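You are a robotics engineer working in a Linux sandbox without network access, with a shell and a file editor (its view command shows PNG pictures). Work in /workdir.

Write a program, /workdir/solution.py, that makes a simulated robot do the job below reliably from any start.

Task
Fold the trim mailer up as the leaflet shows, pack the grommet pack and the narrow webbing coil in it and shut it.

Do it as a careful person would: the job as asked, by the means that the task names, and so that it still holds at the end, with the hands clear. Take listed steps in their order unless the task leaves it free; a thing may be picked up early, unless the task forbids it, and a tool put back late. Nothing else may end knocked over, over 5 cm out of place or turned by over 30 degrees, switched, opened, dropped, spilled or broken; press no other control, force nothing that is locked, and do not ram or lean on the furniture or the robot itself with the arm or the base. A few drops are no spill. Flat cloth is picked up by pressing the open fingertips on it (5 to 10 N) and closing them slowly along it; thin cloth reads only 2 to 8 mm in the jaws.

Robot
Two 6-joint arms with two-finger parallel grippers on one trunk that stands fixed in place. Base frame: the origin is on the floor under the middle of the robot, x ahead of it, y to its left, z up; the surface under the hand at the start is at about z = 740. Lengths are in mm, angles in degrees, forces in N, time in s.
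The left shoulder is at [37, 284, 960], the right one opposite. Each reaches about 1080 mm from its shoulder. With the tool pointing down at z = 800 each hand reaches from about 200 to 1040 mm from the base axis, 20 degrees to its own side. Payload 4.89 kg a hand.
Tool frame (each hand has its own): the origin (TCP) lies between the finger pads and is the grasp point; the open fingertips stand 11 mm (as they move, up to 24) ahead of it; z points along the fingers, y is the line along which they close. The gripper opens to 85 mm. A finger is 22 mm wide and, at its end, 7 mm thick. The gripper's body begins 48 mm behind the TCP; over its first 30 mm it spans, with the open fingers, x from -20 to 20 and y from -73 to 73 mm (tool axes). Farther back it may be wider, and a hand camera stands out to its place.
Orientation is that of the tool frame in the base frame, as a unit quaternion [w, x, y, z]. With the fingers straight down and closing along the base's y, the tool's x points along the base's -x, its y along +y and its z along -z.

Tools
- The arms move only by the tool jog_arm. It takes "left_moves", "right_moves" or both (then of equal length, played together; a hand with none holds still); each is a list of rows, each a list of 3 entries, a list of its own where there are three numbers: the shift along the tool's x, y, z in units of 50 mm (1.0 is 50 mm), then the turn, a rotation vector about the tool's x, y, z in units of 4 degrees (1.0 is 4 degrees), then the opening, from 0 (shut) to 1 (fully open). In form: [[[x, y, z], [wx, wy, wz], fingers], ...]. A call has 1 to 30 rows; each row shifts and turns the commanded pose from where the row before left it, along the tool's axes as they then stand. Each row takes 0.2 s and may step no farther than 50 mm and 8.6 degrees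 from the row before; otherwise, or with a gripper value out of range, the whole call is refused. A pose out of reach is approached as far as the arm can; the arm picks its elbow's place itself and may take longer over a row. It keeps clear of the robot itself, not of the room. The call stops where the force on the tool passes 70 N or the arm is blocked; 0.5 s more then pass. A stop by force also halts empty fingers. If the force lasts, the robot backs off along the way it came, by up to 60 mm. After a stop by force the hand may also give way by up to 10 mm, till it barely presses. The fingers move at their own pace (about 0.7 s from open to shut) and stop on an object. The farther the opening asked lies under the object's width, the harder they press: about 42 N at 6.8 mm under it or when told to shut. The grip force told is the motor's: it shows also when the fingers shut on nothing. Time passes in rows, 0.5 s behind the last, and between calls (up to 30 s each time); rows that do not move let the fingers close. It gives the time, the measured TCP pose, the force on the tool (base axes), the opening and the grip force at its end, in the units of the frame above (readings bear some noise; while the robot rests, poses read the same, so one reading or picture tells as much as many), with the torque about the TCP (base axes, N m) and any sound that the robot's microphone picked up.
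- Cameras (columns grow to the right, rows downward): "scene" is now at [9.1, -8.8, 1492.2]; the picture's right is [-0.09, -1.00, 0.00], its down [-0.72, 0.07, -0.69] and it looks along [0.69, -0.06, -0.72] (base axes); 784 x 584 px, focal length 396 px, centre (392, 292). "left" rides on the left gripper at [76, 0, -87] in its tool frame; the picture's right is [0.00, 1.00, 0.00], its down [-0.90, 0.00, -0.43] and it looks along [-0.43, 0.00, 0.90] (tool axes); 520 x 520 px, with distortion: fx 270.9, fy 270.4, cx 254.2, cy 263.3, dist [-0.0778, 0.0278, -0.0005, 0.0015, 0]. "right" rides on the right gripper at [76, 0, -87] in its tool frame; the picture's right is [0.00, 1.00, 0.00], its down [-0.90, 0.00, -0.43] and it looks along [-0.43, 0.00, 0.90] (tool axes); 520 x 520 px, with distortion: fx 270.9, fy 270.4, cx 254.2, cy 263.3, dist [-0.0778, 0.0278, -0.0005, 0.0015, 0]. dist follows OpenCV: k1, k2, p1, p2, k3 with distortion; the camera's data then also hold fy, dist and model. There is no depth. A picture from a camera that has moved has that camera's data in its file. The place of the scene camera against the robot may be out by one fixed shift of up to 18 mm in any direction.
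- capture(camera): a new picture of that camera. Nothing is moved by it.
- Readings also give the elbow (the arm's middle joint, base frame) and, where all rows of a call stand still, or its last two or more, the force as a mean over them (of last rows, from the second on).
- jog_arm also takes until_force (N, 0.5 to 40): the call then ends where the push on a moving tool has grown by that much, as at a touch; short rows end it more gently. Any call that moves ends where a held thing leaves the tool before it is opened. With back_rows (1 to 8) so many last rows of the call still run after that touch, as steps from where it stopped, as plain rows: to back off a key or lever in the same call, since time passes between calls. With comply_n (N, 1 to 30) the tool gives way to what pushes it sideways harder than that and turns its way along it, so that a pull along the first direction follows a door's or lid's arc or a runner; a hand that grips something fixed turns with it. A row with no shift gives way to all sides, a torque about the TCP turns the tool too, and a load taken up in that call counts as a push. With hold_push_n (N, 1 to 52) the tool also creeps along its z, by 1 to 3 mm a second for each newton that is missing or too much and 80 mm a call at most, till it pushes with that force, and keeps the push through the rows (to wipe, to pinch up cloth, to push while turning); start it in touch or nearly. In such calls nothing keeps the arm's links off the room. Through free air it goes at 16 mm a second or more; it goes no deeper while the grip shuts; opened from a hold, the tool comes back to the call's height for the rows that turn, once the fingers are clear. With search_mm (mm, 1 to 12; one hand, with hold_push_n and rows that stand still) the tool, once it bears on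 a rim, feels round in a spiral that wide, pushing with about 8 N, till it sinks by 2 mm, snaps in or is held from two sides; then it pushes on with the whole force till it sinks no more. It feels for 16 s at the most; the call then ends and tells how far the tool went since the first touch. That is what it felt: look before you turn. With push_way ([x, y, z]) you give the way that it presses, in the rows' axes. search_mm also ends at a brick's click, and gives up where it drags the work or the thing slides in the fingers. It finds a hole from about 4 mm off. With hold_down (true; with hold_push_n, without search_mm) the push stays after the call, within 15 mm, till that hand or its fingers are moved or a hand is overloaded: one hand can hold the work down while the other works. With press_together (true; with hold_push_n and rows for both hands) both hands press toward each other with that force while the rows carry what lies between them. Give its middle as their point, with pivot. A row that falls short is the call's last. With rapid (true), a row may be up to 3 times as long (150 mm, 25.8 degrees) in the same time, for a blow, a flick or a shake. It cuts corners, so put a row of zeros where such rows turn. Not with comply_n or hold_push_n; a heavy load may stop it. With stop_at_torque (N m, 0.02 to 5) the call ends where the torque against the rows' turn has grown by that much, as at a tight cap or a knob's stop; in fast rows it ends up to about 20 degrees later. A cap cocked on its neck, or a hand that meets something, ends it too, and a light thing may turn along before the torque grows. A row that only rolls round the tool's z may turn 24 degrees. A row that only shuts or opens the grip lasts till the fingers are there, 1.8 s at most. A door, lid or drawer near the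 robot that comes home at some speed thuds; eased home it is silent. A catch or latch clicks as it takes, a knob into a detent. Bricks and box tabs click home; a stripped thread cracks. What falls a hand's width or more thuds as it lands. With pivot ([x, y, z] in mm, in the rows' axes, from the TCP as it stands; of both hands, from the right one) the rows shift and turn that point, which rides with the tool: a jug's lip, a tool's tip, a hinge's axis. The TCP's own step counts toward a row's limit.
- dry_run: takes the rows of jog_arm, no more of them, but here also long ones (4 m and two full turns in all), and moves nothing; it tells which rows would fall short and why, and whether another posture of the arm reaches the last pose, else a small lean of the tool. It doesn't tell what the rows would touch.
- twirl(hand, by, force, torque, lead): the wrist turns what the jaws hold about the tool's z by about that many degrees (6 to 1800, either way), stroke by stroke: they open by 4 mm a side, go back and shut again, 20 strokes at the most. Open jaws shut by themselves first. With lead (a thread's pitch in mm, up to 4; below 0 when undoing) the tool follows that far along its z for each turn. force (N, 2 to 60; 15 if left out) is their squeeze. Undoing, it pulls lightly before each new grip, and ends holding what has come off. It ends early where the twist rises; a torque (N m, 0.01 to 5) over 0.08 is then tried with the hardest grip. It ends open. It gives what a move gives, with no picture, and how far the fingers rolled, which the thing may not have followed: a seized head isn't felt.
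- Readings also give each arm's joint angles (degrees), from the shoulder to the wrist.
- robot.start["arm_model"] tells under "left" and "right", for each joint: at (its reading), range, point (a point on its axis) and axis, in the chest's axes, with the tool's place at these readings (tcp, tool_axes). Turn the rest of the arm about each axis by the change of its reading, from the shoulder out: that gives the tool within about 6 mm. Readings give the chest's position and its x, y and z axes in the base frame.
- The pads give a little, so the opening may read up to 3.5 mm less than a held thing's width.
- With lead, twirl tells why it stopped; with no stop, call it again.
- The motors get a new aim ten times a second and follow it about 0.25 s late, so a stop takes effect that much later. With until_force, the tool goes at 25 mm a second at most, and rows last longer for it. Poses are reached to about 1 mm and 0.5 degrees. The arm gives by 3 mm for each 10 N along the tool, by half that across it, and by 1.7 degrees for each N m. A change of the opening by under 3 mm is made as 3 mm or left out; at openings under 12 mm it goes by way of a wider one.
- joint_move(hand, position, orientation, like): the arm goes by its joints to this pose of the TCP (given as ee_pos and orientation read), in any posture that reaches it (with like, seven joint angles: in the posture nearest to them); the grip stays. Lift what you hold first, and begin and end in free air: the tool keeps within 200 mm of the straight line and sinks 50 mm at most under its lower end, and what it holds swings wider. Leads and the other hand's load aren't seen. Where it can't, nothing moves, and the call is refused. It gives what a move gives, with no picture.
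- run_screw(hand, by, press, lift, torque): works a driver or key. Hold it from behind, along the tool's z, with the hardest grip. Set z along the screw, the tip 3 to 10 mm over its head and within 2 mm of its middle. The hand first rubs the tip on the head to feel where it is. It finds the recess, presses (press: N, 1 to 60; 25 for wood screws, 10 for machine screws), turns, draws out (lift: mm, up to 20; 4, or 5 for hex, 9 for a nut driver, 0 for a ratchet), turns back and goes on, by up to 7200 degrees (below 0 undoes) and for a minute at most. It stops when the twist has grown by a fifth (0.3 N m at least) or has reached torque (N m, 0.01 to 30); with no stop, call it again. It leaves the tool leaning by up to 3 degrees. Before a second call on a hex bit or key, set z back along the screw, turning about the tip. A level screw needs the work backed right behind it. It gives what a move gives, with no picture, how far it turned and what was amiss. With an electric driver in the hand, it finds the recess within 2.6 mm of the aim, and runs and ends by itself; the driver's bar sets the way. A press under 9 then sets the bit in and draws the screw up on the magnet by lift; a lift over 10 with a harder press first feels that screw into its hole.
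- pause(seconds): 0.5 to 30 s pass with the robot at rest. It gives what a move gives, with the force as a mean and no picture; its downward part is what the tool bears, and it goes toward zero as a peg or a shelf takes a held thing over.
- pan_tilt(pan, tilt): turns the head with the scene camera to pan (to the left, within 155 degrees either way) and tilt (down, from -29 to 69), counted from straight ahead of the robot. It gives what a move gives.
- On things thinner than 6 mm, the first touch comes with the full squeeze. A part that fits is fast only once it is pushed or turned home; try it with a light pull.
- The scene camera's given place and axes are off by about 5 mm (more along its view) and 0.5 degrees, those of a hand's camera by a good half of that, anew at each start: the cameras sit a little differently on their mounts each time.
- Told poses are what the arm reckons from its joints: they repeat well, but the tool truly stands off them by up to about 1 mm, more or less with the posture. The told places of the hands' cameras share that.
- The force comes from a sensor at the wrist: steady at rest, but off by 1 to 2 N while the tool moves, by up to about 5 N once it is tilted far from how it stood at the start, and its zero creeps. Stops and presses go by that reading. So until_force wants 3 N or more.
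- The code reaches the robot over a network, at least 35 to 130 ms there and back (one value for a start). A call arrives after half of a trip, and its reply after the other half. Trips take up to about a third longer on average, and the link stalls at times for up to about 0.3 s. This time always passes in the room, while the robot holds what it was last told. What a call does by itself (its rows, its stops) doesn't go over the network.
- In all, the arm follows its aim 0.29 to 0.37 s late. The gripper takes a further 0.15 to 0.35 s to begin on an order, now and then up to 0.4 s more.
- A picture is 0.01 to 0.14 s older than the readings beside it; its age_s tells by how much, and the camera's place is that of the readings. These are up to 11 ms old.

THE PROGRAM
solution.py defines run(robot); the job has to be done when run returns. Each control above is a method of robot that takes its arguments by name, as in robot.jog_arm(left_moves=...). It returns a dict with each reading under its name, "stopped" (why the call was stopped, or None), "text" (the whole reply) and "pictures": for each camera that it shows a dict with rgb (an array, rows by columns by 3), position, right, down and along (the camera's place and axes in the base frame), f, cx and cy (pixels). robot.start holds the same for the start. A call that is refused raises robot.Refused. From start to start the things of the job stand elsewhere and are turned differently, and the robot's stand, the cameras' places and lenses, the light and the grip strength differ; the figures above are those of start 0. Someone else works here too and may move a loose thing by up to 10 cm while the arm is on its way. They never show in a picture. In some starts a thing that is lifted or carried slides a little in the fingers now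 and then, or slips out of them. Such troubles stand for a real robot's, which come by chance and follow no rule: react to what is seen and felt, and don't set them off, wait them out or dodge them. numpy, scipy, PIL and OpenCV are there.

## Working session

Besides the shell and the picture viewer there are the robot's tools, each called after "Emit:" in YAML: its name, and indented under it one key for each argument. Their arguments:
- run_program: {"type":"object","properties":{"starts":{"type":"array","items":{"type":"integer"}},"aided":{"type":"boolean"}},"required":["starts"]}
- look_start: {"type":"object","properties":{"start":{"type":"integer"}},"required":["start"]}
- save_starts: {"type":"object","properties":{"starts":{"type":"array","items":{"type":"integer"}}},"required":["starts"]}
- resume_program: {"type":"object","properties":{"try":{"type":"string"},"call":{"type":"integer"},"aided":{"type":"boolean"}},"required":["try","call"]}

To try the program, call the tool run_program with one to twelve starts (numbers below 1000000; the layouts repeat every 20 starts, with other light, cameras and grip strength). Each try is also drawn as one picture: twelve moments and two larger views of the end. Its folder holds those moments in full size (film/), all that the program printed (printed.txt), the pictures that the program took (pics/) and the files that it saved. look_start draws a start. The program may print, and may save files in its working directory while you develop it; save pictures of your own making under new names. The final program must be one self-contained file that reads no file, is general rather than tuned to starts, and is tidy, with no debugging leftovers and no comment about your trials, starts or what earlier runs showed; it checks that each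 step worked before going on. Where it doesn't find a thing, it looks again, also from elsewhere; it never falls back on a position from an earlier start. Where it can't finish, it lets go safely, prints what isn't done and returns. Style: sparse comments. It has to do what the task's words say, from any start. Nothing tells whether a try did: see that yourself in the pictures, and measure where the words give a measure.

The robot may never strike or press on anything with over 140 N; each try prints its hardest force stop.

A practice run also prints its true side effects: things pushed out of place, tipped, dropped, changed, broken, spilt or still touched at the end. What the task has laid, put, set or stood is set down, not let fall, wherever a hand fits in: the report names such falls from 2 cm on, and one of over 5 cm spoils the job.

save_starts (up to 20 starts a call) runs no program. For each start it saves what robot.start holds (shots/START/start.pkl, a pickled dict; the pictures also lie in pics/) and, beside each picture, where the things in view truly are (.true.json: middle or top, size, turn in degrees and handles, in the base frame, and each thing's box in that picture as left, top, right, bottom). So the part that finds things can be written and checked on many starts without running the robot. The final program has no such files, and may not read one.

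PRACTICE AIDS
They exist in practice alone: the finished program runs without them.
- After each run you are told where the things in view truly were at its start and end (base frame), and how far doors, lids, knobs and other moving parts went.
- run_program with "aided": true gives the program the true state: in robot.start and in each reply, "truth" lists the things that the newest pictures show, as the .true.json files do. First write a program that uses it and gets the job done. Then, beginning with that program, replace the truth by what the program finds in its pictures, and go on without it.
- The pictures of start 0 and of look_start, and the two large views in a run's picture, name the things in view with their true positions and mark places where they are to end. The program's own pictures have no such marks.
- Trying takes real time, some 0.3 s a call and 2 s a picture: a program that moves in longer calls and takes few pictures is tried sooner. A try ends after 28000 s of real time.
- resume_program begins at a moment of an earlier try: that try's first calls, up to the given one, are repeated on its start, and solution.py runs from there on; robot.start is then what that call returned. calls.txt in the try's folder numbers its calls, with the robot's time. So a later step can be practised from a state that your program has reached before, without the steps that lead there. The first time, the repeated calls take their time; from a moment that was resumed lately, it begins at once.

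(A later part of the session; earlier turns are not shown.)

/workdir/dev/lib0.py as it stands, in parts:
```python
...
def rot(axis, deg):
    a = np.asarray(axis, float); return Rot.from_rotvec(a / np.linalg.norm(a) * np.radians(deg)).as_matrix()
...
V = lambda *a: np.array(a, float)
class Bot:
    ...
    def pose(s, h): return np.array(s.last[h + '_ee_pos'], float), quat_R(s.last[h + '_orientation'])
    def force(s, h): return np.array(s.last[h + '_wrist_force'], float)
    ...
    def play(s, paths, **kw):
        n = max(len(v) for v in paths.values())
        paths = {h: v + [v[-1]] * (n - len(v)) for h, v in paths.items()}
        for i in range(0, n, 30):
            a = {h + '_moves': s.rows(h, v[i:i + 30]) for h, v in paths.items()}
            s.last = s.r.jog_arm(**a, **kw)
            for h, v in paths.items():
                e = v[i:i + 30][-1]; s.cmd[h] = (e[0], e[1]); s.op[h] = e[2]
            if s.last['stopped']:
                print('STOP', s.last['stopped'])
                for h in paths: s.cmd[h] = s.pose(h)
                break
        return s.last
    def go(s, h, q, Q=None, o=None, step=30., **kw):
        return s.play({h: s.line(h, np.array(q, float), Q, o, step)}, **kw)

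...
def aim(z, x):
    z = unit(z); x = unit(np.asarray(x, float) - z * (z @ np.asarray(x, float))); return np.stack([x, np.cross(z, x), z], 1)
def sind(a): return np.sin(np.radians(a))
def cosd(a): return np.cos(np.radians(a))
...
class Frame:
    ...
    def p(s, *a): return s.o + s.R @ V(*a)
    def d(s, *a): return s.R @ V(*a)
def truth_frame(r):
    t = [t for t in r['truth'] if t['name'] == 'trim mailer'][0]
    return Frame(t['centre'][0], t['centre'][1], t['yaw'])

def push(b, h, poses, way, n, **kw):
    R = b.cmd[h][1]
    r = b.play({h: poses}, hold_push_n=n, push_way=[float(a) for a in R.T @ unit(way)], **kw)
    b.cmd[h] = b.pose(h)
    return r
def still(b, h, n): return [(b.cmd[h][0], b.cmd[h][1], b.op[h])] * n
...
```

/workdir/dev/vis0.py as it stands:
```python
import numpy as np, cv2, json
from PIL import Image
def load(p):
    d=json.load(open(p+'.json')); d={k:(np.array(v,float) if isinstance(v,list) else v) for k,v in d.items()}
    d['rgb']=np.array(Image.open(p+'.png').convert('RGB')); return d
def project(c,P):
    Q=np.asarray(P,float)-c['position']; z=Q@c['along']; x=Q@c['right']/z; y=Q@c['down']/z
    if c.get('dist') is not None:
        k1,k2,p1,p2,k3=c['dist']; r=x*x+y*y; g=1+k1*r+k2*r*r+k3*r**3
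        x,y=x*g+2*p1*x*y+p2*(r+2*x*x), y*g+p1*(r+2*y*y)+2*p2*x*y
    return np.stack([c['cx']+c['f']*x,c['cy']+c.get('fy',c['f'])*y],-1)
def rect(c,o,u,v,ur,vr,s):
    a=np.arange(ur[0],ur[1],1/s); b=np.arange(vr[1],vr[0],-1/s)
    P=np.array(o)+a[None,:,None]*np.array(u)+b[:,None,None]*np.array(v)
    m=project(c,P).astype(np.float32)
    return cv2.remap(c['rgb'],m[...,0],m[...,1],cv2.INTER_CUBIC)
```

Emit:
run_program:
  starts: [5]
  aided: true

```text
start 5: the program ran to its end; ended at 61 s after 57 calls; force stops 0; side effects: to box is still touched; picture: runs/008_start5/film.png
truly, at the start (base frame, mm): trim mailer middle [690.0, 30.0, 741.0], turned -90.0 degrees; grommet pack middle [751.0, -246.0, 748.0], turned 20.0 degrees; trim mailer inside top [694.0, 30.0, 743.0], turned -90.0 degrees; narrow webbing coil middle [818.0, 324.0, 748.0], turned -70.0 degrees; trim mailer left inner wall middle [691.0, 216.0, 741.0], turned to 0.0 degrees (shut 90.0, open 0.0); trim mailer left front ear middle [606.0, 145.0, 741.0], turned to -0.0 degrees (shut 90.0, open 0.0); trim mailer left wall top middle [691.0, 185.0, 741.0], turned to 0.0 degrees (shut 90.0, open 0.0); trim mailer left outer wall middle [691.0, 152.0, 741.0], turned to -0.0 degrees (shut 90.0, open 0.0); trim mailer right front ear middle [606.0, -85.0, 741.0], turned to -0.0 degrees (shut 90.0, open 0.0); trim mailer right inner wall middle [689.0, -157.0, 741.0], turned to 0.0 degrees (shut 90.0, open 0.0); trim mailer right wall top middle [690.0, -125.0, 741.0], turned to 0.0 degrees (shut 90.0, open 0.0); trim mailer right outer wall middle [690.0, -93.0, 741.0], turned to -0.0 degrees (shut 90.0, open 0.0); trim mailer left back ear middle [775.0, 144.0, 741.0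], turned to 0.0 degrees (shut 90.0, open 0.0); trim mailer front wall middle [605.0, 30.0, 741.0], turned to 0.0 degrees (shut 90.0, open 0.0); trim mailer right back ear middle [774.0, -85.0, 741.0], turned to 0.0 degrees (shut 90.0, open 0.0); trim mailer back wall middle [776.0, 29.0, 741.0], turned to -0.0 degrees (shut 90.0, open 0.0)
truly, at the end (base frame, mm): trim mailer middle [697.0, 29.0, 741.0], turned -88.0 degrees; trim mailer inside top [701.0, 29.0, 743.0], turned -88.0 degrees; narrow webbing coil middle [818.0, 324.0, 748.0], turned -70.0 degrees; trim mailer left outer wall middle [692.0, 151.0, 742.0], turned to 0.1 degrees (shut 90.0, open 0.0); trim mailer front wall middle [611.0, 25.0, 742.0], turned to 0.1 degrees (shut 90.0, open 0.0); trim mailer left back ear middle [776.0, 147.0, 742.0], turned to 0.1 degrees (shut 90.0, open 0.0); trim mailer left wall top middle [690.0, 184.0, 742.0], turned to -0.0 degrees (shut 90.0, open 0.0); trim mailer right front ear middle [617.0, -89.0, 742.0], turned to -0.0 degrees (shut 90.0, open 0.0); trim mailer back wall middle [782.0, 32.0, 741.0], turned to 0.0 degrees (shut 90.0, open 0.0); trim mailer left inner wall middle [689.0, 215.0, 742.0], turned to -0.0 degrees (shut 90.0, open 0.0); trim mailer left front ear middle [608.0, 140.0, 742.0], turned to 0.0 degrees (shut 90.0, open 0.0); trim mailer right outer wall middle [702.0, -94.0, 742.0], turned to 0.1 degrees (shut 90.0, open 0.0); trim mailer left lid wing middle [863.0, 139.0, 742.0], turned to 0.0 degrees (shut 90.0, open 0.0); trim mailer right wall top middle [703.0, -126.0, 742.0], turned to -0.0 degrees (shut 90.0, open 0.0); trim mailer lid middle [866.0, 36.0, 742.0], turned to -0.0 degrees (shut 90.0, open 0.0); trim mailer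 right inner wall middle [704.0, -158.0, 742.0], turned to -0.0 degrees (shut 90.0, open 0.0)
truly, parts that move: trim mailer left inner wall turns from 90 (shut) to 0 (open) degrees: 0 at the start, 0 to 0 on the way, -0 at the end; trim mailer left front ear turns from 90 (shut) to 0 (open) degrees: -0 at the start, -0 to -0 on the way, 0 at the end; trim mailer left wall top turns from 90 (shut) to 0 (open) degrees: 0 at the start, 0 to 0 on the way, -0 at the end; trim mailer left outer wall turns from 90 (shut) to 0 (open) degrees: -0 at the start, -0 to 0.1 on the way, 0.1 at the end; trim mailer right front ear turns from 90 (shut) to 0 (open) degrees: -0 at the start, -0 to -0 on the way, -0 at the end; trim mailer right inner wall turns from 90 (shut) to 0 (open) degrees: 0 at the start, 0 to 0 on the way, -0 at the end; trim mailer right wall top turns from 90 (shut) to 0 (open) degrees: 0 at the start, 0 to 0 on the way, -0 at the end; trim mailer right outer wall turns from 90 (shut) to 0 (open) degrees: -0 at the start, -0 to 0.1 on the way, 0.1 at the end
ies on the row's line, as far along as the tool got
table [-118.4    1.1] [-0.9  0.5] 0.0 85.1
down [-118.4    1.1] [-0.7  0.4] 0.0 85.1
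step [-118.3    0.8] [-2.1  2.3] 0.0 85.1
step [-116.8    0.9] [-1.4  1.4] 0.0 85.1
step [-115.8    1. ] [-1.8  1.6] 0.0 85.1
step [-114.6    0.8] [-2.3  1.8] 0.0 85.1
step [-113.3    0.6] [-1.7  1.7] 0.0 85.1
step [-112.7    1. ] [-3.5  1.7] 0.0 85.1
step [-112.4    0.9] [-5.1  1.9] 0.0 85.1
step [-111.7    0.6] [-6.7  2.3] -0.0 85.1
step [-111.2    0.6] [-7.2  2.7] -0.0 85.7
arc [-103.6   22.6] [-0.2  0.1] 0.0 85.1
off [-128.4   23.5] [-0.1  1.2] 0.0 85.1
6 over [-118.6    7.4] [0.3 0.9] 0.0 85.1
STOP stopped in row 9 (right hand): the force on the tool changed by as much as was asked; the commanded pose now lies on the row's line, as far along as the tool got
table [-118.9    0.4] [-0.3  0.6] 0.0 85.1
down [-118.7    0.2] [-1.1  3.3] 0.0 85.1
step [-118.7    0.2] [-1.2  3.1] 0.0 85.1
step [-117.3    0.3] [-1.   1.8] 0.0 85.1
step [-116.5    0.2] [-2.1  3.7] 0.0 85.1
step [-115.2    0.3] [-1.1  2.2] 0.0 85.1
step [-114.4    0.3] [-1.9  3.4] 0.0 85.1
step [-113.     0.4] [-0.6  1.9] 0.0 85.1
step [-112.1    0.4] [-2.4  3.6] 0.0 85.1
step [-110.9    0.3] [-0.9  2.2] 0.0 85.1
step [-109.7    0. ] [-2.3  3.8] 0.0 85.1
step [-109.5    0. ] [-3.8  2.3] 0.0 85.1
step [-1.093e+02 -1.000e-01] [-6.5  2.8] 0.0 85.7
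step [-109.2    0. ] [-6.6  3.4] 0.0 85.7
step [-1.088e+02 -1.000e-01] [-8.5  3.6] 0.0 85.7
arc [-100.2   23. ] [-0.5  0.2] 0.1 85.1
off [-125.2   22.2] [-0.  -0.1] 0.1 85.1
18 over [-119.2    8.1] [-0.5  1.5] 0.1 85.1
STOP stopped in row 8 (right hand): the force on the tool changed by as much as was asked; the commanded pose now lies on the row's line, as far along as the tool got
table [-118.3    1.5] [0.3 1.8] 0.1 85.1
down [-118.4    1.1] [-1.5  3.8] 0.1 85.7
step [-118.4    1. ] [-1.1  3.8] 0.1 85.7
step [-117.9    1.1] [-2.9  5.4] 0.1 85.1
step [-116.9    1. ] [-3.6  5.9] 0.1 85.1
step [-116.2    1.1] [-3.6  6.1] 0.1 85.1
step [-114.7    1.1] [-2.8  6.5] 0.1 85.1
step [-113.7    1. ] [-3.5  6.3] 0.1 85.1
step [-112.4    1.1] [-2.6  4.2] 0.1 85.1
step [-110.7    1.2] [-2.2  4.3] 0.1 85.1
step [-110.4    1.1] [-3.4  5.9] 0.1 85.1
step [-108.5    1.3] [-2.2  3.9] 0.1 85.1
step [-108.     1.2] [-3.   5.5] 0.1 85.1
step [-106.9    1.1] [-3.7  5.8] 0.1 85.1
step [-106.4    1.1] [-5.7  4.1] 0.0 85.7
step [-106.     1.1] [-7.1  4.2] 0.0 85.7
arc [-98.6  22.8] [ 0.  -0.2] 0.1 85.1
off [-123.9   23.2] [-0.1 -0.4] 0.1 85.1
```

```bash
cd /workdir; sed -i "s/print('STOP', s.last\['stopped'\])/'as was asked' in s.last['stopped'] or print('STOP', s.last['stopped'])/" dev/lib0.py; cat dev/lib0.py > solution.py; cat >> solution.py <<'EOF'

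def run(robot):
    np.set_printoptions(suppress=True)
    b = Bot(robot); M = truth_frame(robot.start)
    RL = aim(M.d(sind(40),0,-cosd(40)), M.d(0,-1,0))
    b.go('left', M.p(15,35,80)-24*RL[:,2], RL, 0.)
    b.go('left', M.p(15,35,10)-24*RL[:,2], RL, 0.)
    r=push(b,'left',still(b,'left',8),[0,0,-1],35,hold_down=True)
    ang=lambda:[t for t in b.last['truth'] if t['name'].endswith('front wall')][0]['now']
    for tilt in (12,):
        R=aim(M.d(0,sind(tilt),-cosd(tilt)),M.d(1,0,0))
        R=rot(M.d(0,1,0),0)@R
        s=np.sign(R[:,1]@M.d(0,1,0))
        off=R@V(0,-s*42.5,11)
        def T(tag): print(tag,np.round(M.R.T@(b.pose('right')[0]+off-M.o),1)[1:],np.round(M.R.T@b.force('right'),1)[1:],ang(),b.last['right_width'])
        b.cmd['right']=b.pose('right')
        b.go('right', M.p(70,-119,30)-off,R,1.); b.cmd['right']=b.pose('right')
        b.go('right', M.p(70,-117,8)-off,R); T('%d over'%tilt)
        b.go('right', M.p(70,-117,-5)-off,R,step=1.5,until_force=4); T('table')
        b.go('right', b.cmd['right'][0]+V(0,0,-1)); T('down')
        for k in range(14):
            b.go('right', b.cmd['right'][0]+M.d(0,1,0)); T('step')
            if (M.R.T@b.force('right'))[1]<-7: break
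        for k in range(14):
            b.go('right', b.cmd['right'][0]+M.d(0,.15+.02*k,1)); T('up')
EOF
```

```text
(no output)
```

Emit:
run_program:
  starts: [5]
  aided: true

```text
start 5: the program ran to its end; ended at 32 s after 29 calls; force stops 0; side effects: to box is still touched; to box front is still touched; picture: runs/009_start5/film.png
truly, at the start (base frame, mm): trim mailer middle [690.0, 30.0, 741.0], turned -90.0 degrees; grommet pack middle [751.0, -246.0, 748.0], turned 20.0 degrees; trim mailer inside top [694.0, 30.0, 743.0], turned -90.0 degrees; narrow webbing coil middle [818.0, 324.0, 748.0], turned -70.0 degrees; trim mailer left inner wall middle [691.0, 216.0, 741.0], turned to 0.0 degrees (shut 90.0, open 0.0); trim mailer left front ear middle [606.0, 145.0, 741.0], turned to -0.0 degrees (shut 90.0, open 0.0); trim mailer left wall top middle [691.0, 185.0, 741.0], turned to 0.0 degrees (shut 90.0, open 0.0); trim mailer left outer wall middle [691.0, 152.0, 741.0], turned to -0.0 degrees (shut 90.0, open 0.0); trim mailer right front ear middle [606.0, -85.0, 741.0], turned to -0.0 degrees (shut 90.0, open 0.0); trim mailer right inner wall middle [689.0, -157.0, 741.0], turned to 0.0 degrees (shut 90.0, open 0.0); trim mailer right wall top middle [690.0, -125.0, 741.0], turned to 0.0 degrees (shut 90.0, open 0.0); trim mailer right outer wall middle [690.0, -93.0, 741.0], turned to -0.0 degrees (shut 90.0, open 0.0); trim mailer left back ear middle [775.0, 144.0, 741.0], turned to 0.0 degrees (shut 90.0, open 0.0); trim mailer front wall middle [605.0, 30.0, 741.0], turned to 0.0 degrees (shut 90.0, open 0.0); trim mailer right back ear middle [774.0, -85.0, 741.0], turned to 0.0 degrees (shut 90.0, open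 0.0); trim mailer back wall middle [776.0, 29.0, 741.0], turned to -0.0 degrees (shut 90.0, open 0.0)
truly, at the end (base frame, mm): trim mailer middle [692.0, 29.0, 741.0], turned -90.0 degrees; trim mailer inside top [696.0, 30.0, 743.0], turned -90.0 degrees; narrow webbing coil middle [818.0, 324.0, 748.0], turned -70.0 degrees; trim mailer right front ear middle [609.0, -86.0, 747.0], turned to 0.0 degrees (shut 90.0, open 0.0); trim mailer back wall middle [778.0, 30.0, 741.0], turned to 0.0 degrees (shut 90.0, open 0.0); trim mailer front wall middle [607.0, 29.0, 747.0], turned to 10.5 degrees (shut 90.0, open 0.0); trim mailer right outer wall middle [693.0, -93.0, 742.0], turned to 0.0 degrees (shut 90.0, open 0.0); trim mailer right wall top middle [693.0, -125.0, 742.0], turned to -0.0 degrees (shut 90.0, open 0.0); trim mailer left back ear middle [776.0, 145.0, 741.0], turned to 0.0 degrees (shut 90.0, open 0.0); trim mailer right back ear middle [777.0, -85.0, 742.0], turned to 0.0 degrees (shut 90.0, open 0.0); trim mailer left outer wall middle [692.0, 152.0, 742.0], turned to 0.0 degrees (shut 90.0, open 0.0); trim mailer lid middle [862.0, 30.0, 742.0], turned to -0.0 degrees (shut 90.0, open 0.0); trim mailer right inner wall middle [693.0, -157.0, 742.0], turned to -0.0 degrees (shut 90.0, open 0.0); trim mailer left wall top middle [691.0, 184.0, 742.0], turned to -0.0 degrees (shut 90.0, open 0.0); trim mailer left front ear middle [608.0, 144.0, 747.0], turned to 0.0 degrees (shut 90.0, open 0.0); trim mailer left lid wing middle [862.0, 134.0, 742.0], turned to -0.0 degrees (shut 90.0, open 0.0)
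truly, parts that move: trim mailer left inner wall turns from 90 (shut) to 0 (open) degrees: 0 at the start, 0 to 0 on the way, 0 at the end; trim mailer left front ear turns from 90 (shut) to 0 (open) degrees: -0 at the start, -0 to -0 on the way, 0 at the end; trim mailer left wall top turns from 90 (shut) to 0 (open) degrees: 0 at the start, 0 to 0 on the way, -0 at the end; trim mailer left outer wall turns from 90 (shut) to 0 (open) degrees: -0 at the start, -0 to -0 on the way, 0 at the end; trim mailer right front ear turns from 90 (shut) to 0 (open) degrees: -0 at the start, -0 to -0 on the way, 0 at the end; trim mailer right inner wall turns from 90 (shut) to 0 (open) degrees: 0 at the start, 0 to 0 on the way, -0 at the end; trim mailer right wall top turns from 90 (shut) to 0 (open) degrees: 0 at the start, 0 to 0 on the way, -0 at the end; trim mailer right outer wall turns from 90 (shut) to 0 (open) degrees: -0 at the start, -0 to -0 on the way, 0 at the end
12 over [-117.1    7.2] [0.5 0.4] -0.0 85.1
table [-117.1    1.1] [0.  2.3] -0.0 85.1
down [-117.2    0.8] [-1.1  4.2] -0.0 85.7
step [-117.1    0.8] [-1.   4.1] -0.0 85.7
step [-116.2    0.8] [-3.1  4.9] -0.0 85.1
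step [-114.6    0.8] [-2.7  4.7] -0.0 85.1
step [-114.1    0.8] [-3.3  4.9] -0.0 85.1
step [-113.2    0.9] [-4.5  5.1] -0.0 85.1
step [-113.     0.8] [-6.6  3.8] -0.0 85.1
step [-113.     0.8] [-6.5  3.9] -0.0 85.1
step [-112.7    0.7] [-8.7  4.2] -0.0 85.7
up [-112.5    0.9] [-9.1  2.7] -0.0 85.7
up [-111.8    0.7] [-8.7  0.7] 0.1 85.7
up [-111.8    0.8] [-8.5  0.6] 0.1 85.7
up [-111.4    1.6] [-8.6  0.2] 1.1 85.7
up [-111.1    2.7] [-8.5 -0.2] 2.0 85.1
up [-110.9    3.5] [-8.5 -0.6] 2.8 85.1
up [-110.9    4.9] [-8.6 -1.1] 4.1 85.1
up [-110.7    5.4] [-8.7 -1.1] 4.6 85.1
up [-110.1    6.9] [-10.3  -0.4] 6.2 85.7
up [-110.     7.2] [-8.7 -0.5] 6.4 85.7
up [-109.9    8.2] [-10.4  -0.5] 7.6 85.7
up [-109.6    9.2] [-10.5  -0.7] 8.7 85.7
up [-109.3   10.3] [-10.6  -1.2] 9.6 85.7
up [-109.1   11.2] [-10.3  -1.4] 10.5 85.7
```

```bash
cd /workdir; cat dev/lib0.py > solution.py; cat >> solution.py <<'EOF'

def run(robot):
    np.set_printoptions(suppress=True)
    b = Bot(robot); M = truth_frame(robot.start)
    RL = aim(M.d(sind(45),-.3,-cosd(45)), M.d(0,-1,0))
    b.go('left', M.p(15,40,80)-24*RL[:,2], RL, 0.)
    b.go('left', M.p(15,40,12)-24*RL[:,2], RL, 0.)
    r=push(b,'left',still(b,'left',8),[0,0,-1],35,hold_down=True)
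    ang=lambda:[t for t in b.last['truth'] if t['name'].endswith('front wall')][0]['now']
    tilt=12
    R=aim(M.d(0,sind(tilt),-cosd(tilt)),M.d(1,0,0))
    s=np.sign(R[:,1]@M.d(0,1,0))
    off=R@V(0,-s*42.5,11)
    F0=V(0,0,0)
    def T(tag):
        p=M.R.T@(b.pose('right')[0]+off-M.o); f=M.R.T@(b.force('right')-F0); a=ang()
        print(tag,np.round(p,1)[1:],np.round(f,1)[1:],a,'tq %.0f'%(-(p[2]-1.3)*f[1]+(p[1]+56.5-(truth_frame(b.last).o-M.o)[0])*f[2]))
    b.go('right', M.p(70,-119,30)-off,R,1.); b.cmd['right']=b.pose('right')
    b.go('right', M.p(70,-117,8)-off,R); b.last=robot.pause(seconds=1); F0=b.force('right')
    b.go('right', M.p(70,-117,-5)-off,R,step=1.5,until_force=4)
    for k in range(14):
        b.go('right', b.cmd['right'][0]+M.d(0,1,0))
        if (M.R.T@b.force('right'))[1]<-8: break
    T('edge')
    for k in range(9):
        a=ang()+2; fr=-(b.force('right')-F0)@M.d(0,cosd(a),-sind(a))
        b.go('right', b.cmd['right'][0]+M.d(0,sind(a),cosd(a))*4+M.d(0,cosd(a),-sind(a))*(.4+.25*(10-fr)),step=2); b.last=robot.pause(seconds=.5); T('up')
    R2=aim(M.d(0,sind(20),-cosd(20)),M.d(0,-1,0))
    b.go('right', b.cmd['right'][0]+M.d(0,-40,0),step=5); T('off')
    off=R2@V(-11,0,24.3)
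    b.go('right', M.p(70,-140,40)-off,R2,0.); b.cmd['right']=b.pose('right')
    b.go('right', M.p(70,-125,10)-off); b.last=robot.pause(seconds=1); F0=b.force('right')
    cur=0
    for a in (20,40,60,75,90,80,70,60,50,40,30,60,80,90,100,110,120,100,80,60,100,120,135,110,90,70):
        c=lambda a:M.p(70,-56.5,1.3)+M.d(0,-cosd(a),sind(a))*(45 if a>30 else 58)+M.d(0,-sind(a),-cosd(a))*1.3
        R2=aim(M.d(0,sind(20),-cosd(20)),M.d(0,-1,0))
        b.go('right', c(a)-off,step=5); b.last=robot.pause(seconds=.5); T('c%d'%a)
    b.go('right', c(45)-off,step=5)
    b.last=robot.pause(seconds=1); T('rest')
    b.last=robot.pause(seconds=10); T('rest')
    b.last=robot.pause(seconds=30); T('rest')
EOF
```

```text
(no output)
```

Emit:
run_program:
  starts: [5]
  aided: true

```text
start 5: the program ran to its end; ended at 159 s after 94 calls; force stops 0; side effects: to box is still touched; picture: runs/010_start5/film.png
truly, at the start (base frame, mm): trim mailer middle [690.0, 30.0, 741.0], turned -90.0 degrees; grommet pack middle [751.0, -246.0, 748.0], turned 20.0 degrees; trim mailer inside top [694.0, 30.0, 743.0], turned -90.0 degrees; narrow webbing coil middle [818.0, 324.0, 748.0], turned -70.0 degrees; trim mailer left inner wall middle [691.0, 216.0, 741.0], turned to 0.0 degrees (shut 90.0, open 0.0); trim mailer left front ear middle [606.0, 145.0, 741.0], turned to -0.0 degrees (shut 90.0, open 0.0); trim mailer left wall top middle [691.0, 185.0, 741.0], turned to 0.0 degrees (shut 90.0, open 0.0); trim mailer left outer wall middle [691.0, 152.0, 741.0], turned to -0.0 degrees (shut 90.0, open 0.0); trim mailer right front ear middle [606.0, -85.0, 741.0], turned to -0.0 degrees (shut 90.0, open 0.0); trim mailer right inner wall middle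 [689.0, -157.0, 741.0], turned to 0.0 degrees (shut 90.0, open 0.0); trim mailer right wall top middle [690.0, -125.0, 741.0], turned to 0.0 degrees (shut 90.0, open 0.0); trim mailer right outer wall middle [690.0, -93.0, 741.0], turned to -0.0 degrees (shut 90.0, open 0.0); trim mailer left back ear middle [775.0, 144.0, 741.0], turned to 0.0 degrees (shut 90.0, open 0.0); trim mailer front wall middle [605.0, 30.0, 741.0], turned to 0.0 degrees (shut 90.0, open 0.0); trim mailer right back ear middle [774.0, -85.0, 741.0], turned to 0.0 degrees (shut 90.0, open 0.0); trim mailer back wall middle [776.0, 29.0, 741.0], turned to -0.0 degrees (shut 90.0, open 0.0)
truly, at the end (base frame, mm): trim mailer middle [694.0, 29.0, 741.0], turned -89.0 degrees; grommet pack middle [751.0, -246.0, 748.0], turned 20.0 degrees; trim mailer inside top [698.0, 29.0, 743.0], turned -89.0 degrees; narrow webbing coil middle [818.0, 324.0, 748.0], turned -70.0 degrees; trim mailer back wall middle [779.0, 30.0, 742.0], turned to 0.2 degrees (shut 90.0, open 0.0); trim mailer right front ear middle [611.0, -86.0, 744.0], turned to -0.0 degrees (shut 90.0, open 0.0); trim mailer front wall middle [609.0, 28.0, 744.0], turned to 5.5 degrees (shut 90.0, open 0.0); trim mailer left back ear middle [777.0, 145.0, 742.0], turned to 0.1 degrees (shut 90.0, open 0.0); trim mailer right back ear middle [779.0, -85.0, 742.0], turned to 0.1 degrees (shut 90.0, open 0.0); trim mailer lid middle [863.0, 31.0, 742.0], turned to -0.2 degrees (shut 90.0, open 0.0); trim mailer left outer wall middle [693.0, 152.0, 742.0], turned to 0.3 degrees (shut 90.0, open 0.0); trim mailer right outer wall middle [695.0, -93.0, 742.0], turned to 0.3 degrees (shut 90.0, open 0.0); trim mailer right wall top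 middle [695.0, -126.0, 742.0], turned to -0.0 degrees (shut 90.0, open 0.0); trim mailer left wall top middle [692.0, 184.0, 742.0], turned to -0.0 degrees (shut 90.0, open 0.0); trim mailer left lid wing middle [863.0, 134.0, 742.0], turned to -0.0 degrees (shut 90.0, open 0.0); trim mailer right lid wing middle [865.0, -72.0, 742.0], turned to -0.0 degrees (shut 90.0, open 0.0)
truly, parts that move: trim mailer left inner wall turns from 90 (shut) to 0 (open) degrees: 0 at the start, 0 to 0 on the way, 0 at the end; trim mailer left front ear turns from 90 (shut) to 0 (open) degrees: -0 at the start, -0 to -0 on the way, -0 at the end; trim mailer left wall top turns from 90 (shut) to 0 (open) degrees: 0 at the start, 0 to 0 on the way, -0 at the end; trim mailer left outer wall turns from 90 (shut) to 0 (open) degrees: -0 at the start, -0 to 0.7 on the way, 0.3 at the end; trim mailer right front ear turns from 90 (shut) to 0 (open) degrees: -0 at the start, -0 to -0 on the way, -0 at the end; trim mailer right inner wall turns from 90 (shut) to 0 (open) degrees: 0 at the start, 0 to 0 on the way, -0 at the end; trim mailer right wall top turns from 90 (shut) to 0 (open) degrees: 0 at the start, 0 to 0 on the way, -0 at the end; trim mailer right outer wall turns from 90 (shut) to 0 (open) degrees: -0 at the start, -0 to 0.8 on the way, 0.3 at the end
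edge [-110.9    0.4] [-9.6  0. ] -0.0 tq -9
up [-110.1    3.5] [-7.9 -2.5] 2.8 tq 156
up [-109.6    7.2] [-9.9 -2.6] 6.2 tq 202
up [-108.8   10.8] [-10.   -2.1] 8.7 tq 211
up [-107.5   14.4] [-12.   -2.1] 10.8 tq 271
up [-106.5   18.5] [-12.3  -1.5] 12.4 tq 293
up [-105.6   22.7] [-11.2  -1.4] 13.0 tq 314
up [-104.5   26. ] [-13.   -1.8] 15.4 tq 415
up [-103.1   30.3] [-10.5  -2.2] 19.0 tq 416
up [-97.3  35.6] [-0.5 -1.7] 5.4 tq 93
off [-136.9   35.5] [-0.2 -2.4] 5.4 tq 209
c20 [-112.1   19.8] [-0.5 -0.8] 5.4 tq 57
c40 [-92.3  28.8] [-0.9 -0.1] 5.5 tq 29
c60 [-80.3  38.7] [ 0.3 -1.2] 5.5 tq 22
c75 [-69.8  43.7] [-0.7  0. ] 5.5 tq 30
c90 [-58.5  45.3] [-0.1  0.3] 5.5 tq 3
c80 [-66.1  45.2] [-0.2 -0.3] 5.5 tq 13
c70 [-73.5  42.3] [ 0.2 -0.4] 5.5 tq 0
c60 [-80.7  38.9] [0.3 0.1] 5.5 tq -14
c50 [-86.6  34.7] [-0.9 -0.4] 5.5 tq 44
c40 [-92.4  28.9] [-0.1  0.3] 5.5 tq -9
c30 [-107.9   28.8] [ 0.4 -0.4] 5.5 tq 11
c60 [-81.1  39.2] [ 0.1 -0.5] 5.5 tq 10
c80 [-66.4  45.1] [-0.2 -0.1] 5.5 tq 10
c90 [-58.9  46.1] [-0.4  0.5] 5.5 tq 15
c100 [-50.4  45. ] [-0.4 -0.7] 5.5 tq 16
c110 [-42.8  43.4] [ 0.4 -0.1] 5.5 tq -18
c120 [-36.3  40.6] [-0.9  0.3] 5.5 tq 40
c100 [-50.9  45.2] [-0.5  0.8] 5.5 tq 23
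c80 [-65.9  44.6] [0.5 0. ] 5.5 tq -22
c60 [-80.6  38.9] [-0.1 -0.4] 5.5 tq 15
c100 [-50.4  44.6] [-0.8 -0.2] 5.5 tq 34
c120 [-35.5  40. ] [-0.2 -0.1] 5.5 tq 6
c135 [-26.2  33.3] [-1.1  0. ] 5.5 tq 35
c110 [-42.9  43.4] [-0.6  0.2] 5.5 tq 27
c90 [-57.8  45.9] [ 0.6 -0.2] 5.5 tq -26
c70 [-72.9  42.7] [0.  0.6] 5.5 tq -12
rest [-89.6  31.8] [1.  0.3] 5.5 tq -42
rest [-89.6  31.8] [0.7 0.3] 5.5 tq -32
rest [-89.6  31.8] [1.  0.1] 5.5 tq -34
```

```bash
cd /workdir; cat dev/lib0.py > solution.py; cat >> solution.py <<'EOF'

def run(robot):
    np.set_printoptions(suppress=True)
    b = Bot(robot); M = truth_frame(robot.start)
    RL = aim(M.d(sind(45),-.3,-cosd(45)), M.d(0,-1,0))
    b.go('left', M.p(-10,0,80)-24*RL[:,2], RL, 0.)
    b.go('left', M.p(-10,0,12)-24*RL[:,2], RL, 0.)
    r=push(b,'left',still(b,'left',8),[0,0,-1],35,hold_down=True); print(b.force('left'))
    ang=lambda:[t for t in b.last['truth'] if t['name'].endswith('front wall')][0]['now']
    tilt=12
    R=aim(M.d(0,sind(tilt),-cosd(tilt)),M.d(1,0,0))
    s=np.sign(R[:,1]@M.d(0,1,0))
    off=R@V(0,-s*42.5,11)
    F0=V(0,0,0); U=60
    def T(tag):
        p=M.R.T@(b.pose('right')[0]+off-M.o); f=M.R.T@(b.force('right')-F0); a=ang()
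        print(tag,np.round(p,1)[1:],np.round(f,1)[1:],a,'tq %.0f'%(-(p[2]-1.3)*f[1]+(p[1]+56.5-(truth_frame(b.last).o-M.o)[0])*f[2]))
    b.go('right', M.p(U,-119,30)-off,R,1.); b.cmd['right']=b.pose('right')
    b.go('right', M.p(U,-119,12)-off,R); b.last=robot.pause(seconds=1); F0=b.force('right'); print(F0)
    b.go('right', M.p(U,-119,-5)-off,R,step=1.5,until_force=4)
    for k in range(14):
        b.go('right', b.cmd['right'][0]+M.d(0,1,0))
        if (M.R.T@b.force('right'))[1]<-8: break
    T('edge')
    for k in range(7):
        a=ang()+2; fr=-(b.force('right')-F0)@M.d(0,cosd(a),-sind(a))
        b.go('right', b.cmd['right'][0]+M.d(0,sind(a),cosd(a))*4+M.d(0,cosd(a),-sind(a))*(.4+.25*(11-fr)),step=2); b.last=robot.pause(seconds=.5); T('up')
    b.go('right', b.cmd['right'][0]+M.d(0,-25,0),step=5); T('off')
    M=truth_frame(b.last)
    R2=aim(M.d(0,sind(30),-cosd(30)),M.d(0,-1,0))
    off=R2@V(-11,0,24.3)
    b.go('right', M.p(U,-140,40)-off,R2,0.); b.cmd['right']=b.pose('right')
    b.go('right', M.p(U,-125,12)-off); b.last=robot.pause(seconds=1); F0=b.force('right')
    R2=aim(M.d(0,sind(30),-cosd(30)),M.d(-1,0,0))
    off=R2@V(0,-7,24.3) if R2[:,1]@M.d(0,1,0)<0 else R2@V(0,7,24.3)
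    R2=aim(M.d(0,sind(25),-cosd(25)),M.d(1,0,0)); off=R2@V(0,7*np.sign(R2[:,1]@M.d(0,1,0)),24.3)
    b.go('right', M.p(U,-125,12)-off,R2); b.cmd['right']=b.pose('right')
    b.go('right', M.p(U,-125,7)-off,R2); b.last=robot.pause(seconds=1); F0=b.force('right')
    b.go('right', M.p(U,-110,7)-off,R2); T('under')
    for a in (20,30,45,60,75,90,80,70,60,50,80,90,100,110,120,110,100,90,80,110,125,135,110,90,70):
        c=lambda a:M.p(U,-56.5,1.3)+M.d(0,-cosd(a),sind(a))*(45 if a>30 else 50)+M.d(0,-sind(a),-cosd(a))*1.3
        b.go('right', c(a)-off,step=5); b.last=robot.pause(seconds=.5); T('c%d'%a)
    b.go('right', c(45)-off,step=5)
    b.last=robot.pause(seconds=1); T('rest')
    b.last=robot.pause(seconds=10); T('rest')
    b.last=robot.pause(seconds=30); T('rest')
EOF
```

```text
(no output)
```

Emit:
run_program:
  starts: [5]
  aided: true

```text
start 5: the program ran to its end; ended at 156 s after 94 calls; force stops 0; side effects: to box is still touched; picture: runs/011_start5/film.png
truly, at the start (base frame, mm): trim mailer middle [690.0, 30.0, 741.0], turned -90.0 degrees; grommet pack middle [751.0, -246.0, 748.0], turned 20.0 degrees; trim mailer inside top [694.0, 30.0, 743.0], turned -90.0 degrees; narrow webbing coil middle [818.0, 324.0, 748.0], turned -70.0 degrees; trim mailer left inner wall middle [691.0, 216.0, 741.0], turned to 0.0 degrees (shut 90.0, open 0.0); trim mailer left front ear middle [606.0, 145.0, 741.0], turned to -0.0 degrees (shut 90.0, open 0.0); trim mailer left wall top middle [691.0, 185.0, 741.0], turned to 0.0 degrees (shut 90.0, open 0.0); trim mailer left outer wall middle [691.0, 152.0, 741.0], turned to -0.0 degrees (shut 90.0, open 0.0); trim mailer right front ear middle [606.0, -85.0, 741.0], turned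 to -0.0 degrees (shut 90.0, open 0.0); trim mailer right inner wall middle [689.0, -157.0, 741.0], turned to 0.0 degrees (shut 90.0, open 0.0); trim mailer right wall top middle [690.0, -125.0, 741.0], turned to 0.0 degrees (shut 90.0, open 0.0); trim mailer right outer wall middle [690.0, -93.0, 741.0], turned to -0.0 degrees (shut 90.0, open 0.0); trim mailer left back ear middle [775.0, 144.0, 741.0], turned to 0.0 degrees (shut 90.0, open 0.0); trim mailer front wall middle [605.0, 30.0, 741.0], turned to 0.0 degrees (shut 90.0, open 0.0); trim mailer right back ear middle [774.0, -85.0, 741.0], turned to 0.0 degrees (shut 90.0, open 0.0); trim mailer back wall middle [776.0, 29.0, 741.0], turned to -0.0 degrees (shut 90.0, open 0.0)
truly, at the end (base frame, mm): trim mailer middle [696.0, 30.0, 741.0], turned -88.0 degrees; grommet pack middle [751.0, -246.0, 748.0], turned 20.0 degrees; trim mailer inside top [700.0, 30.0, 743.0], turned -88.0 degrees; narrow webbing coil middle [818.0, 324.0, 748.0], turned -70.0 degrees; trim mailer right front ear middle [635.0, -87.0, 768.0], turned to 0.0 degrees (shut 90.0, open 0.0); trim mailer front wall middle [631.0, 28.0, 769.0], turned to 72.3 degrees (shut 90.0, open 0.0); trim mailer back wall middle [782.0, 33.0, 742.0], turned to 0.0 degrees (shut 90.0, open 0.0); trim mailer left outer wall middle [692.0, 153.0, 742.0], turned to 0.1 degrees (shut 90.0, open 0.0); trim mailer left front ear middle [628.0, 143.0, 768.0], turned to 0.0 degrees (shut 90.0, open 0.0); trim mailer left back ear middle [777.0, 148.0, 742.0], turned to 0.0 degrees (shut 90.0, open 0.0); trim mailer left wall top middle [691.0, 185.0, 742.0], turned to -0.0 degrees (shut 90.0, open 0.0); trim mailer right outer wall middle [700.0,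 -92.0, 742.0], turned to 0.1 degrees (shut 90.0, open 0.0); trim mailer right wall top middle [701.0, -125.0, 742.0], turned to -0.0 degrees (shut 90.0, open 0.0); trim mailer left inner wall middle [690.0, 217.0, 742.0], turned to -0.0 degrees (shut 90.0, open 0.0); trim mailer right back ear middle [784.0, -82.0, 742.0], turned to 0.1 degrees (shut 90.0, open 0.0); trim mailer lid middle [866.0, 36.0, 742.0], turned to -0.0 degrees (shut 90.0, open 0.0)
truly, parts that move: trim mailer left inner wall turns from 90 (shut) to 0 (open) degrees: 0 at the start, 0 to 0 on the way, -0 at the end; trim mailer left front ear turns from 90 (shut) to 0 (open) degrees: -0 at the start, -0 to -0 on the way, 0 at the end; trim mailer left wall top turns from 90 (shut) to 0 (open) degrees: 0 at the start, 0 to 0 on the way, -0 at the end; trim mailer left outer wall turns from 90 (shut) to 0 (open) degrees: -0 at the start, -0 to 0.2 on the way, 0.1 at the end; trim mailer right front ear turns from 90 (shut) to 0 (open) degrees: -0 at the start, -0 to 0.1 on the way, 0 at the end; trim mailer right inner wall turns from 90 (shut) to 0 (open) degrees: 0 at the start, 0 to 0 on the way, -0 at the end; trim mailer right wall top turns from 90 (shut) to 0 (open) degrees: 0 at the start, 0 to 0 on the way, -0 at the end; trim mailer right outer wall turns from 90 (shut) to 0 (open) degrees: -0 at the start, -0 to 0.1 on the way, 0.1 at the end
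[-10.9   0.6  33.9]
[-0.9  0.   1. ]
edge [-110.7    0.8] [-7.6  0.4] 0.0 tq -26
up [-109.4    3.7] [-7.6 -0.8] 2.9 tq 63
up [-108.5    7.9] [-7.9 -1.3] 6.9 tq 124
up [-106.8   11.3] [-10.   -1.9] 10.5 tq 203
up [-105.3   15. ] [-11.5  -2.2] 14.1 tq 276
up [-103.7   18.6] [-11.2  -1.7] 18.0 tq 283
up [-101.7   22.5] [-12.8  -0.3] 22.5 tq 286
up [-100.    26.5] [-11.6   1.4] 26.6 tq 224
off [-120.8   27.2] [ 0.8 -1.1] 8.4 tq 55
under [-110.4    6.6] [-2.5 -0.3] 9.0 tq 30
c20 [-107.2   17. ] [-11.2   0.5] 19.5 tq 150
c30 [-103.4   25.3] [-9.4 -0.2] 28.7 tq 234
c45 [-94.3  35.4] [-18.3  10.3] 41.3 tq 226
c60 [-83.1  44.8] [-12.9  11.6] 56.4 tq 240
c75 [-70.8  50.5] [-9. 14.] 70.6 tq 228
c90 [-57.9  53.8] [-5.4 14.6] 85.0 tq 246
c80 [-65.6  52.2] [-5.  14.5] 77.3 tq 106
c70 [-73.4  49.4] [-7.2 13.4] 69.1 tq 106
c60 [-81.8  45.3] [-8.4 13.5] 59.9 tq 14
c50 [-88.  41.] [-10.2  13.9] 52.2 tq -47
c80 [-65.8  52. ] [-5.4 13.9] 77.2 tq 134
c90 [-57.4  53.5] [-3.7 14.4] 85.8 tq 164
c100 [-48.3  52.8] [-1.1 14.4] 95.9 tq 157
c110 [-41.9  44.6] [-1.9  1.2] 106.0 tq 99
c120 [-34.9  41.8] [-2.5  3. ] 114.5 tq 164
c110 [-41.6  43.9] [-1.4 -0.8] 106.4 tq 48
c100 [-49.1  45.5] [-0.7 -0.2] 98.0 tq 30
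c90 [-57.4  46. ] [-0.1 -0.7] 88.8 tq 6
c80 [-64.9  45.3] [-0.1 -0.5] 81.0 tq 10
c110 [-41.9  43.7] [-2.  -0.7] 106.3 tq 76
c125 [-30.9  39.5] [-2.7  1.3] 120.4 tq 136
c135 [-24.8  35.3] [-1.7  1.2] 130.4 tq 96
c110 [-41.7  44.4] [-1.   0.7] 106.2 tq 53
c90 [-56.5  45.4] [-0.4 -1.4] 89.5 tq 19
c70 [-71.8  42.5] [-0.2 -0.7] 73.5 tq 20
rest [-88.   31.8] [ 0.7 -0.5] 72.3 tq -5
rest [-88.   31.8] [ 0.8 -0.7] 72.3 tq -2
rest [-88.   31.8] [ 1.  -0.6] 72.3 tq -11
```

```bash
cd /workdir; cat > dev/t2.py <<'EOF'
import sys; sys.path.insert(0,'dev')
from vis0 import *
S=3
out=[]
for n in ('034','038','045'):
    im=rect(load(f'runs/003_start0/pics/{n}_left'),[640.4,-241,850.9],[-1,0,0],[0,0,1],(-80,110 if n=='034' else 80),(-35,190),S)
    im=(255*(im/255.)**.55).astype(np.uint8)
    for x in range(-80,110,10):
        for y in range(-30,190,10):
            cv2.circle(im,(int((x+80)*S),int((190-y)*S)),2 if x%50==0 and y%50==0 else 1,(255,0,0),-1)
    out.append(im)
Image.fromarray(np.hstack(out)).save('z.png')
EOF
python3 dev/t2.py
```

```text
(no output)
```

View /workdir/z.png

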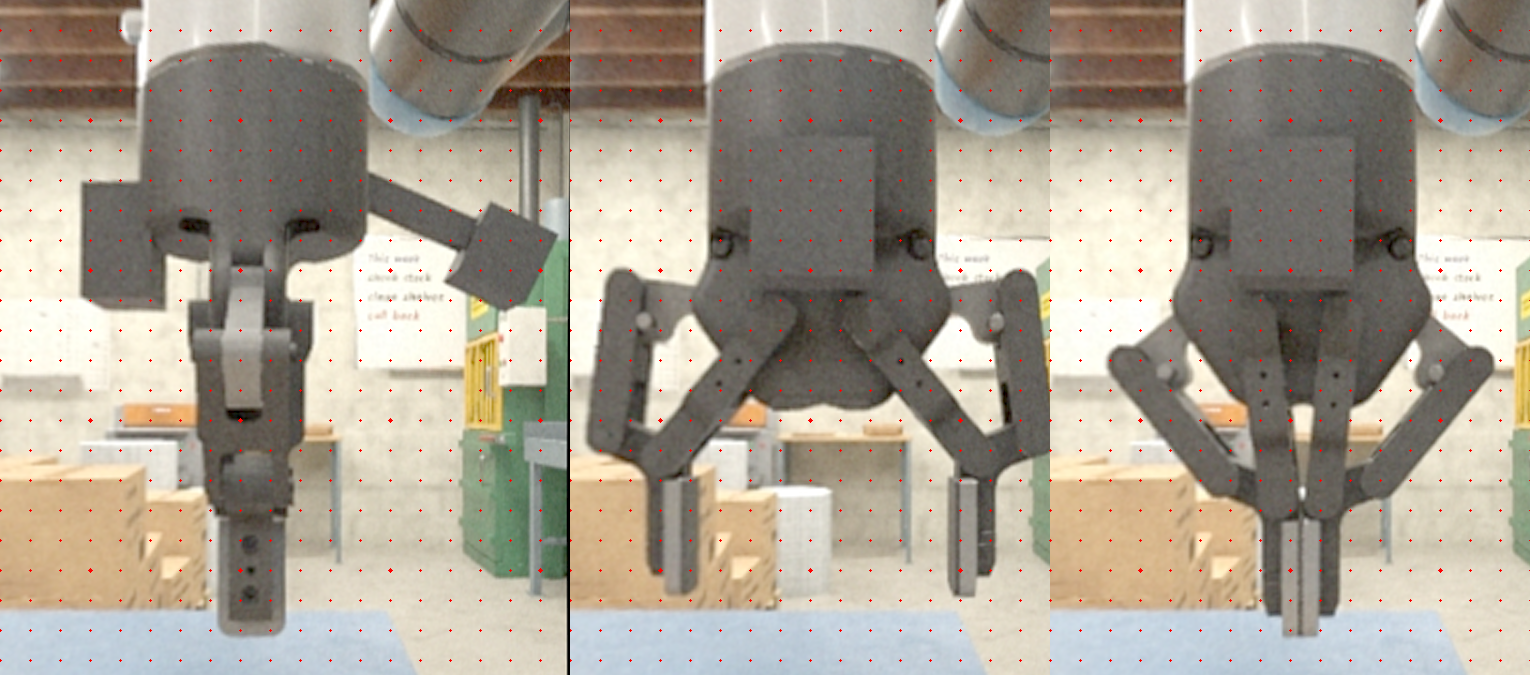

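```bash
cd /workdir
cat dev/lib0.py > solution.py; cat >> solution.py <<'EOF'

def run(robot):
    np.set_printoptions(suppress=True)
    b = Bot(robot); M = truth_frame(robot.start)
    RL = aim(M.d(sind(45),-.3,-cosd(45)), M.d(0,-1,0))
    b.go('left', M.p(-10,25,80)-24*RL[:,2], RL, 0.)
    b.go('left', M.p(-10,25,12)-24*RL[:,2], RL, 0.)
    r=push(b,'left',still(b,'left',8),[0,0,-1],40,hold_down=True)
    ang=lambda:[t for t in b.last['truth'] if t['name'].endswith('front wall')][0]['now']
    tilt=12
    R=aim(M.d(0,sind(tilt),-cosd(tilt)),M.d(1,0,0))
    s=np.sign(R[:,1]@M.d(0,1,0))
    off=R@V(0,-s*42.5,11)
    F0=V(0,0,0); U=60
    def T(tag):
        p=M.R.T@(b.pose('right')[0]+off-M.o); f=M.R.T@(b.force('right')-F0); a=ang()
        print(tag,np.round(p,1)[1:],np.round(f,1)[1:],a)
    b.go('right', M.p(U,-119,30)-off,R,1.); b.cmd['right']=b.pose('right')
    b.go('right', M.p(U,-119,12)-off,R); b.last=robot.pause(seconds=1); F0=b.force('right')
    b.go('right', M.p(U,-119,-5)-off,R,step=1.5,until_force=4)
    for k in range(14):
        b.go('right', b.cmd['right'][0]+M.d(0,1,0))
        if (M.R.T@b.force('right'))[1]<-8: break
    for k in range(8):
        a=ang()+2; fr=-(b.force('right')-F0)@M.d(0,cosd(a),-sind(a))
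        b.go('right', b.cmd['right'][0]+M.d(0,sind(a),cosd(a))*4+M.d(0,cosd(a),-sind(a))*(.4+.25*(11-fr)),step=2)
    T('up')
    b.go('right', b.cmd['right'][0]+M.d(0,-25,0),step=5); T('off')
    M=truth_frame(b.last)
    R2=aim(M.d(0,sind(30),-cosd(30)),M.d(1,0,0)); off=R2@V(0,-s*42.5,11)
    b.go('right', M.p(U,-125,15)-off,R2); b.cmd['right']=b.pose('right')
    b.go('right', M.p(U,-125,4.5)-off,R2)
    b.go('right', M.p(U,-111,4.5)-off,R2); T('under')
    c=lambda a,r=45:M.p(U,-56.5,1.3)+M.d(0,-cosd(a),sind(a))*r+M.d(0,-sind(a),-cosd(a))*1.3
    b.play({'right':[(c(a,r)-off,R2,1.) for a,r in ((8,53),(16,52),(24,51),(32,50),(40,49),(48,48))]}); T('48')
    b.go('right', c(48,48)-off+M.d(0,-45,10)); T('off')
    R2=aim(M.d(0,sind(35),-cosd(35)),M.d(1,0,0)); off=R2@V(0,7*s,24.3)
    b.go('right', c(15,70)-off,R2,0.); b.cmd['right']=b.pose('right')
    b.go('right', c(12,50)-off,R2,0.); T('under')
    def arc(a0,a1):
        n=int(abs(a1-a0)/8)+1
        b.play({'right':[(c(a,45)-off,R2,0.) for a in np.linspace(a0,a1,n+1)[1:]]}); T('c%d'%a1)
    a=12
    for a1,w in ((65,0),(25,0),(95,0),(40,0),(115,0),(50,0),(135,0),(55,0),(135,25),(55,0),(135,0),(55,0),(150,0),(65,0),(160,0),(70,0),(170,0),(70,0),(176,0),(70,30)):
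        arc(a,a1); a=a1
        if w: b.last=robot.pause(seconds=w); T('waited')
EOF
```

```text
(no output)
```

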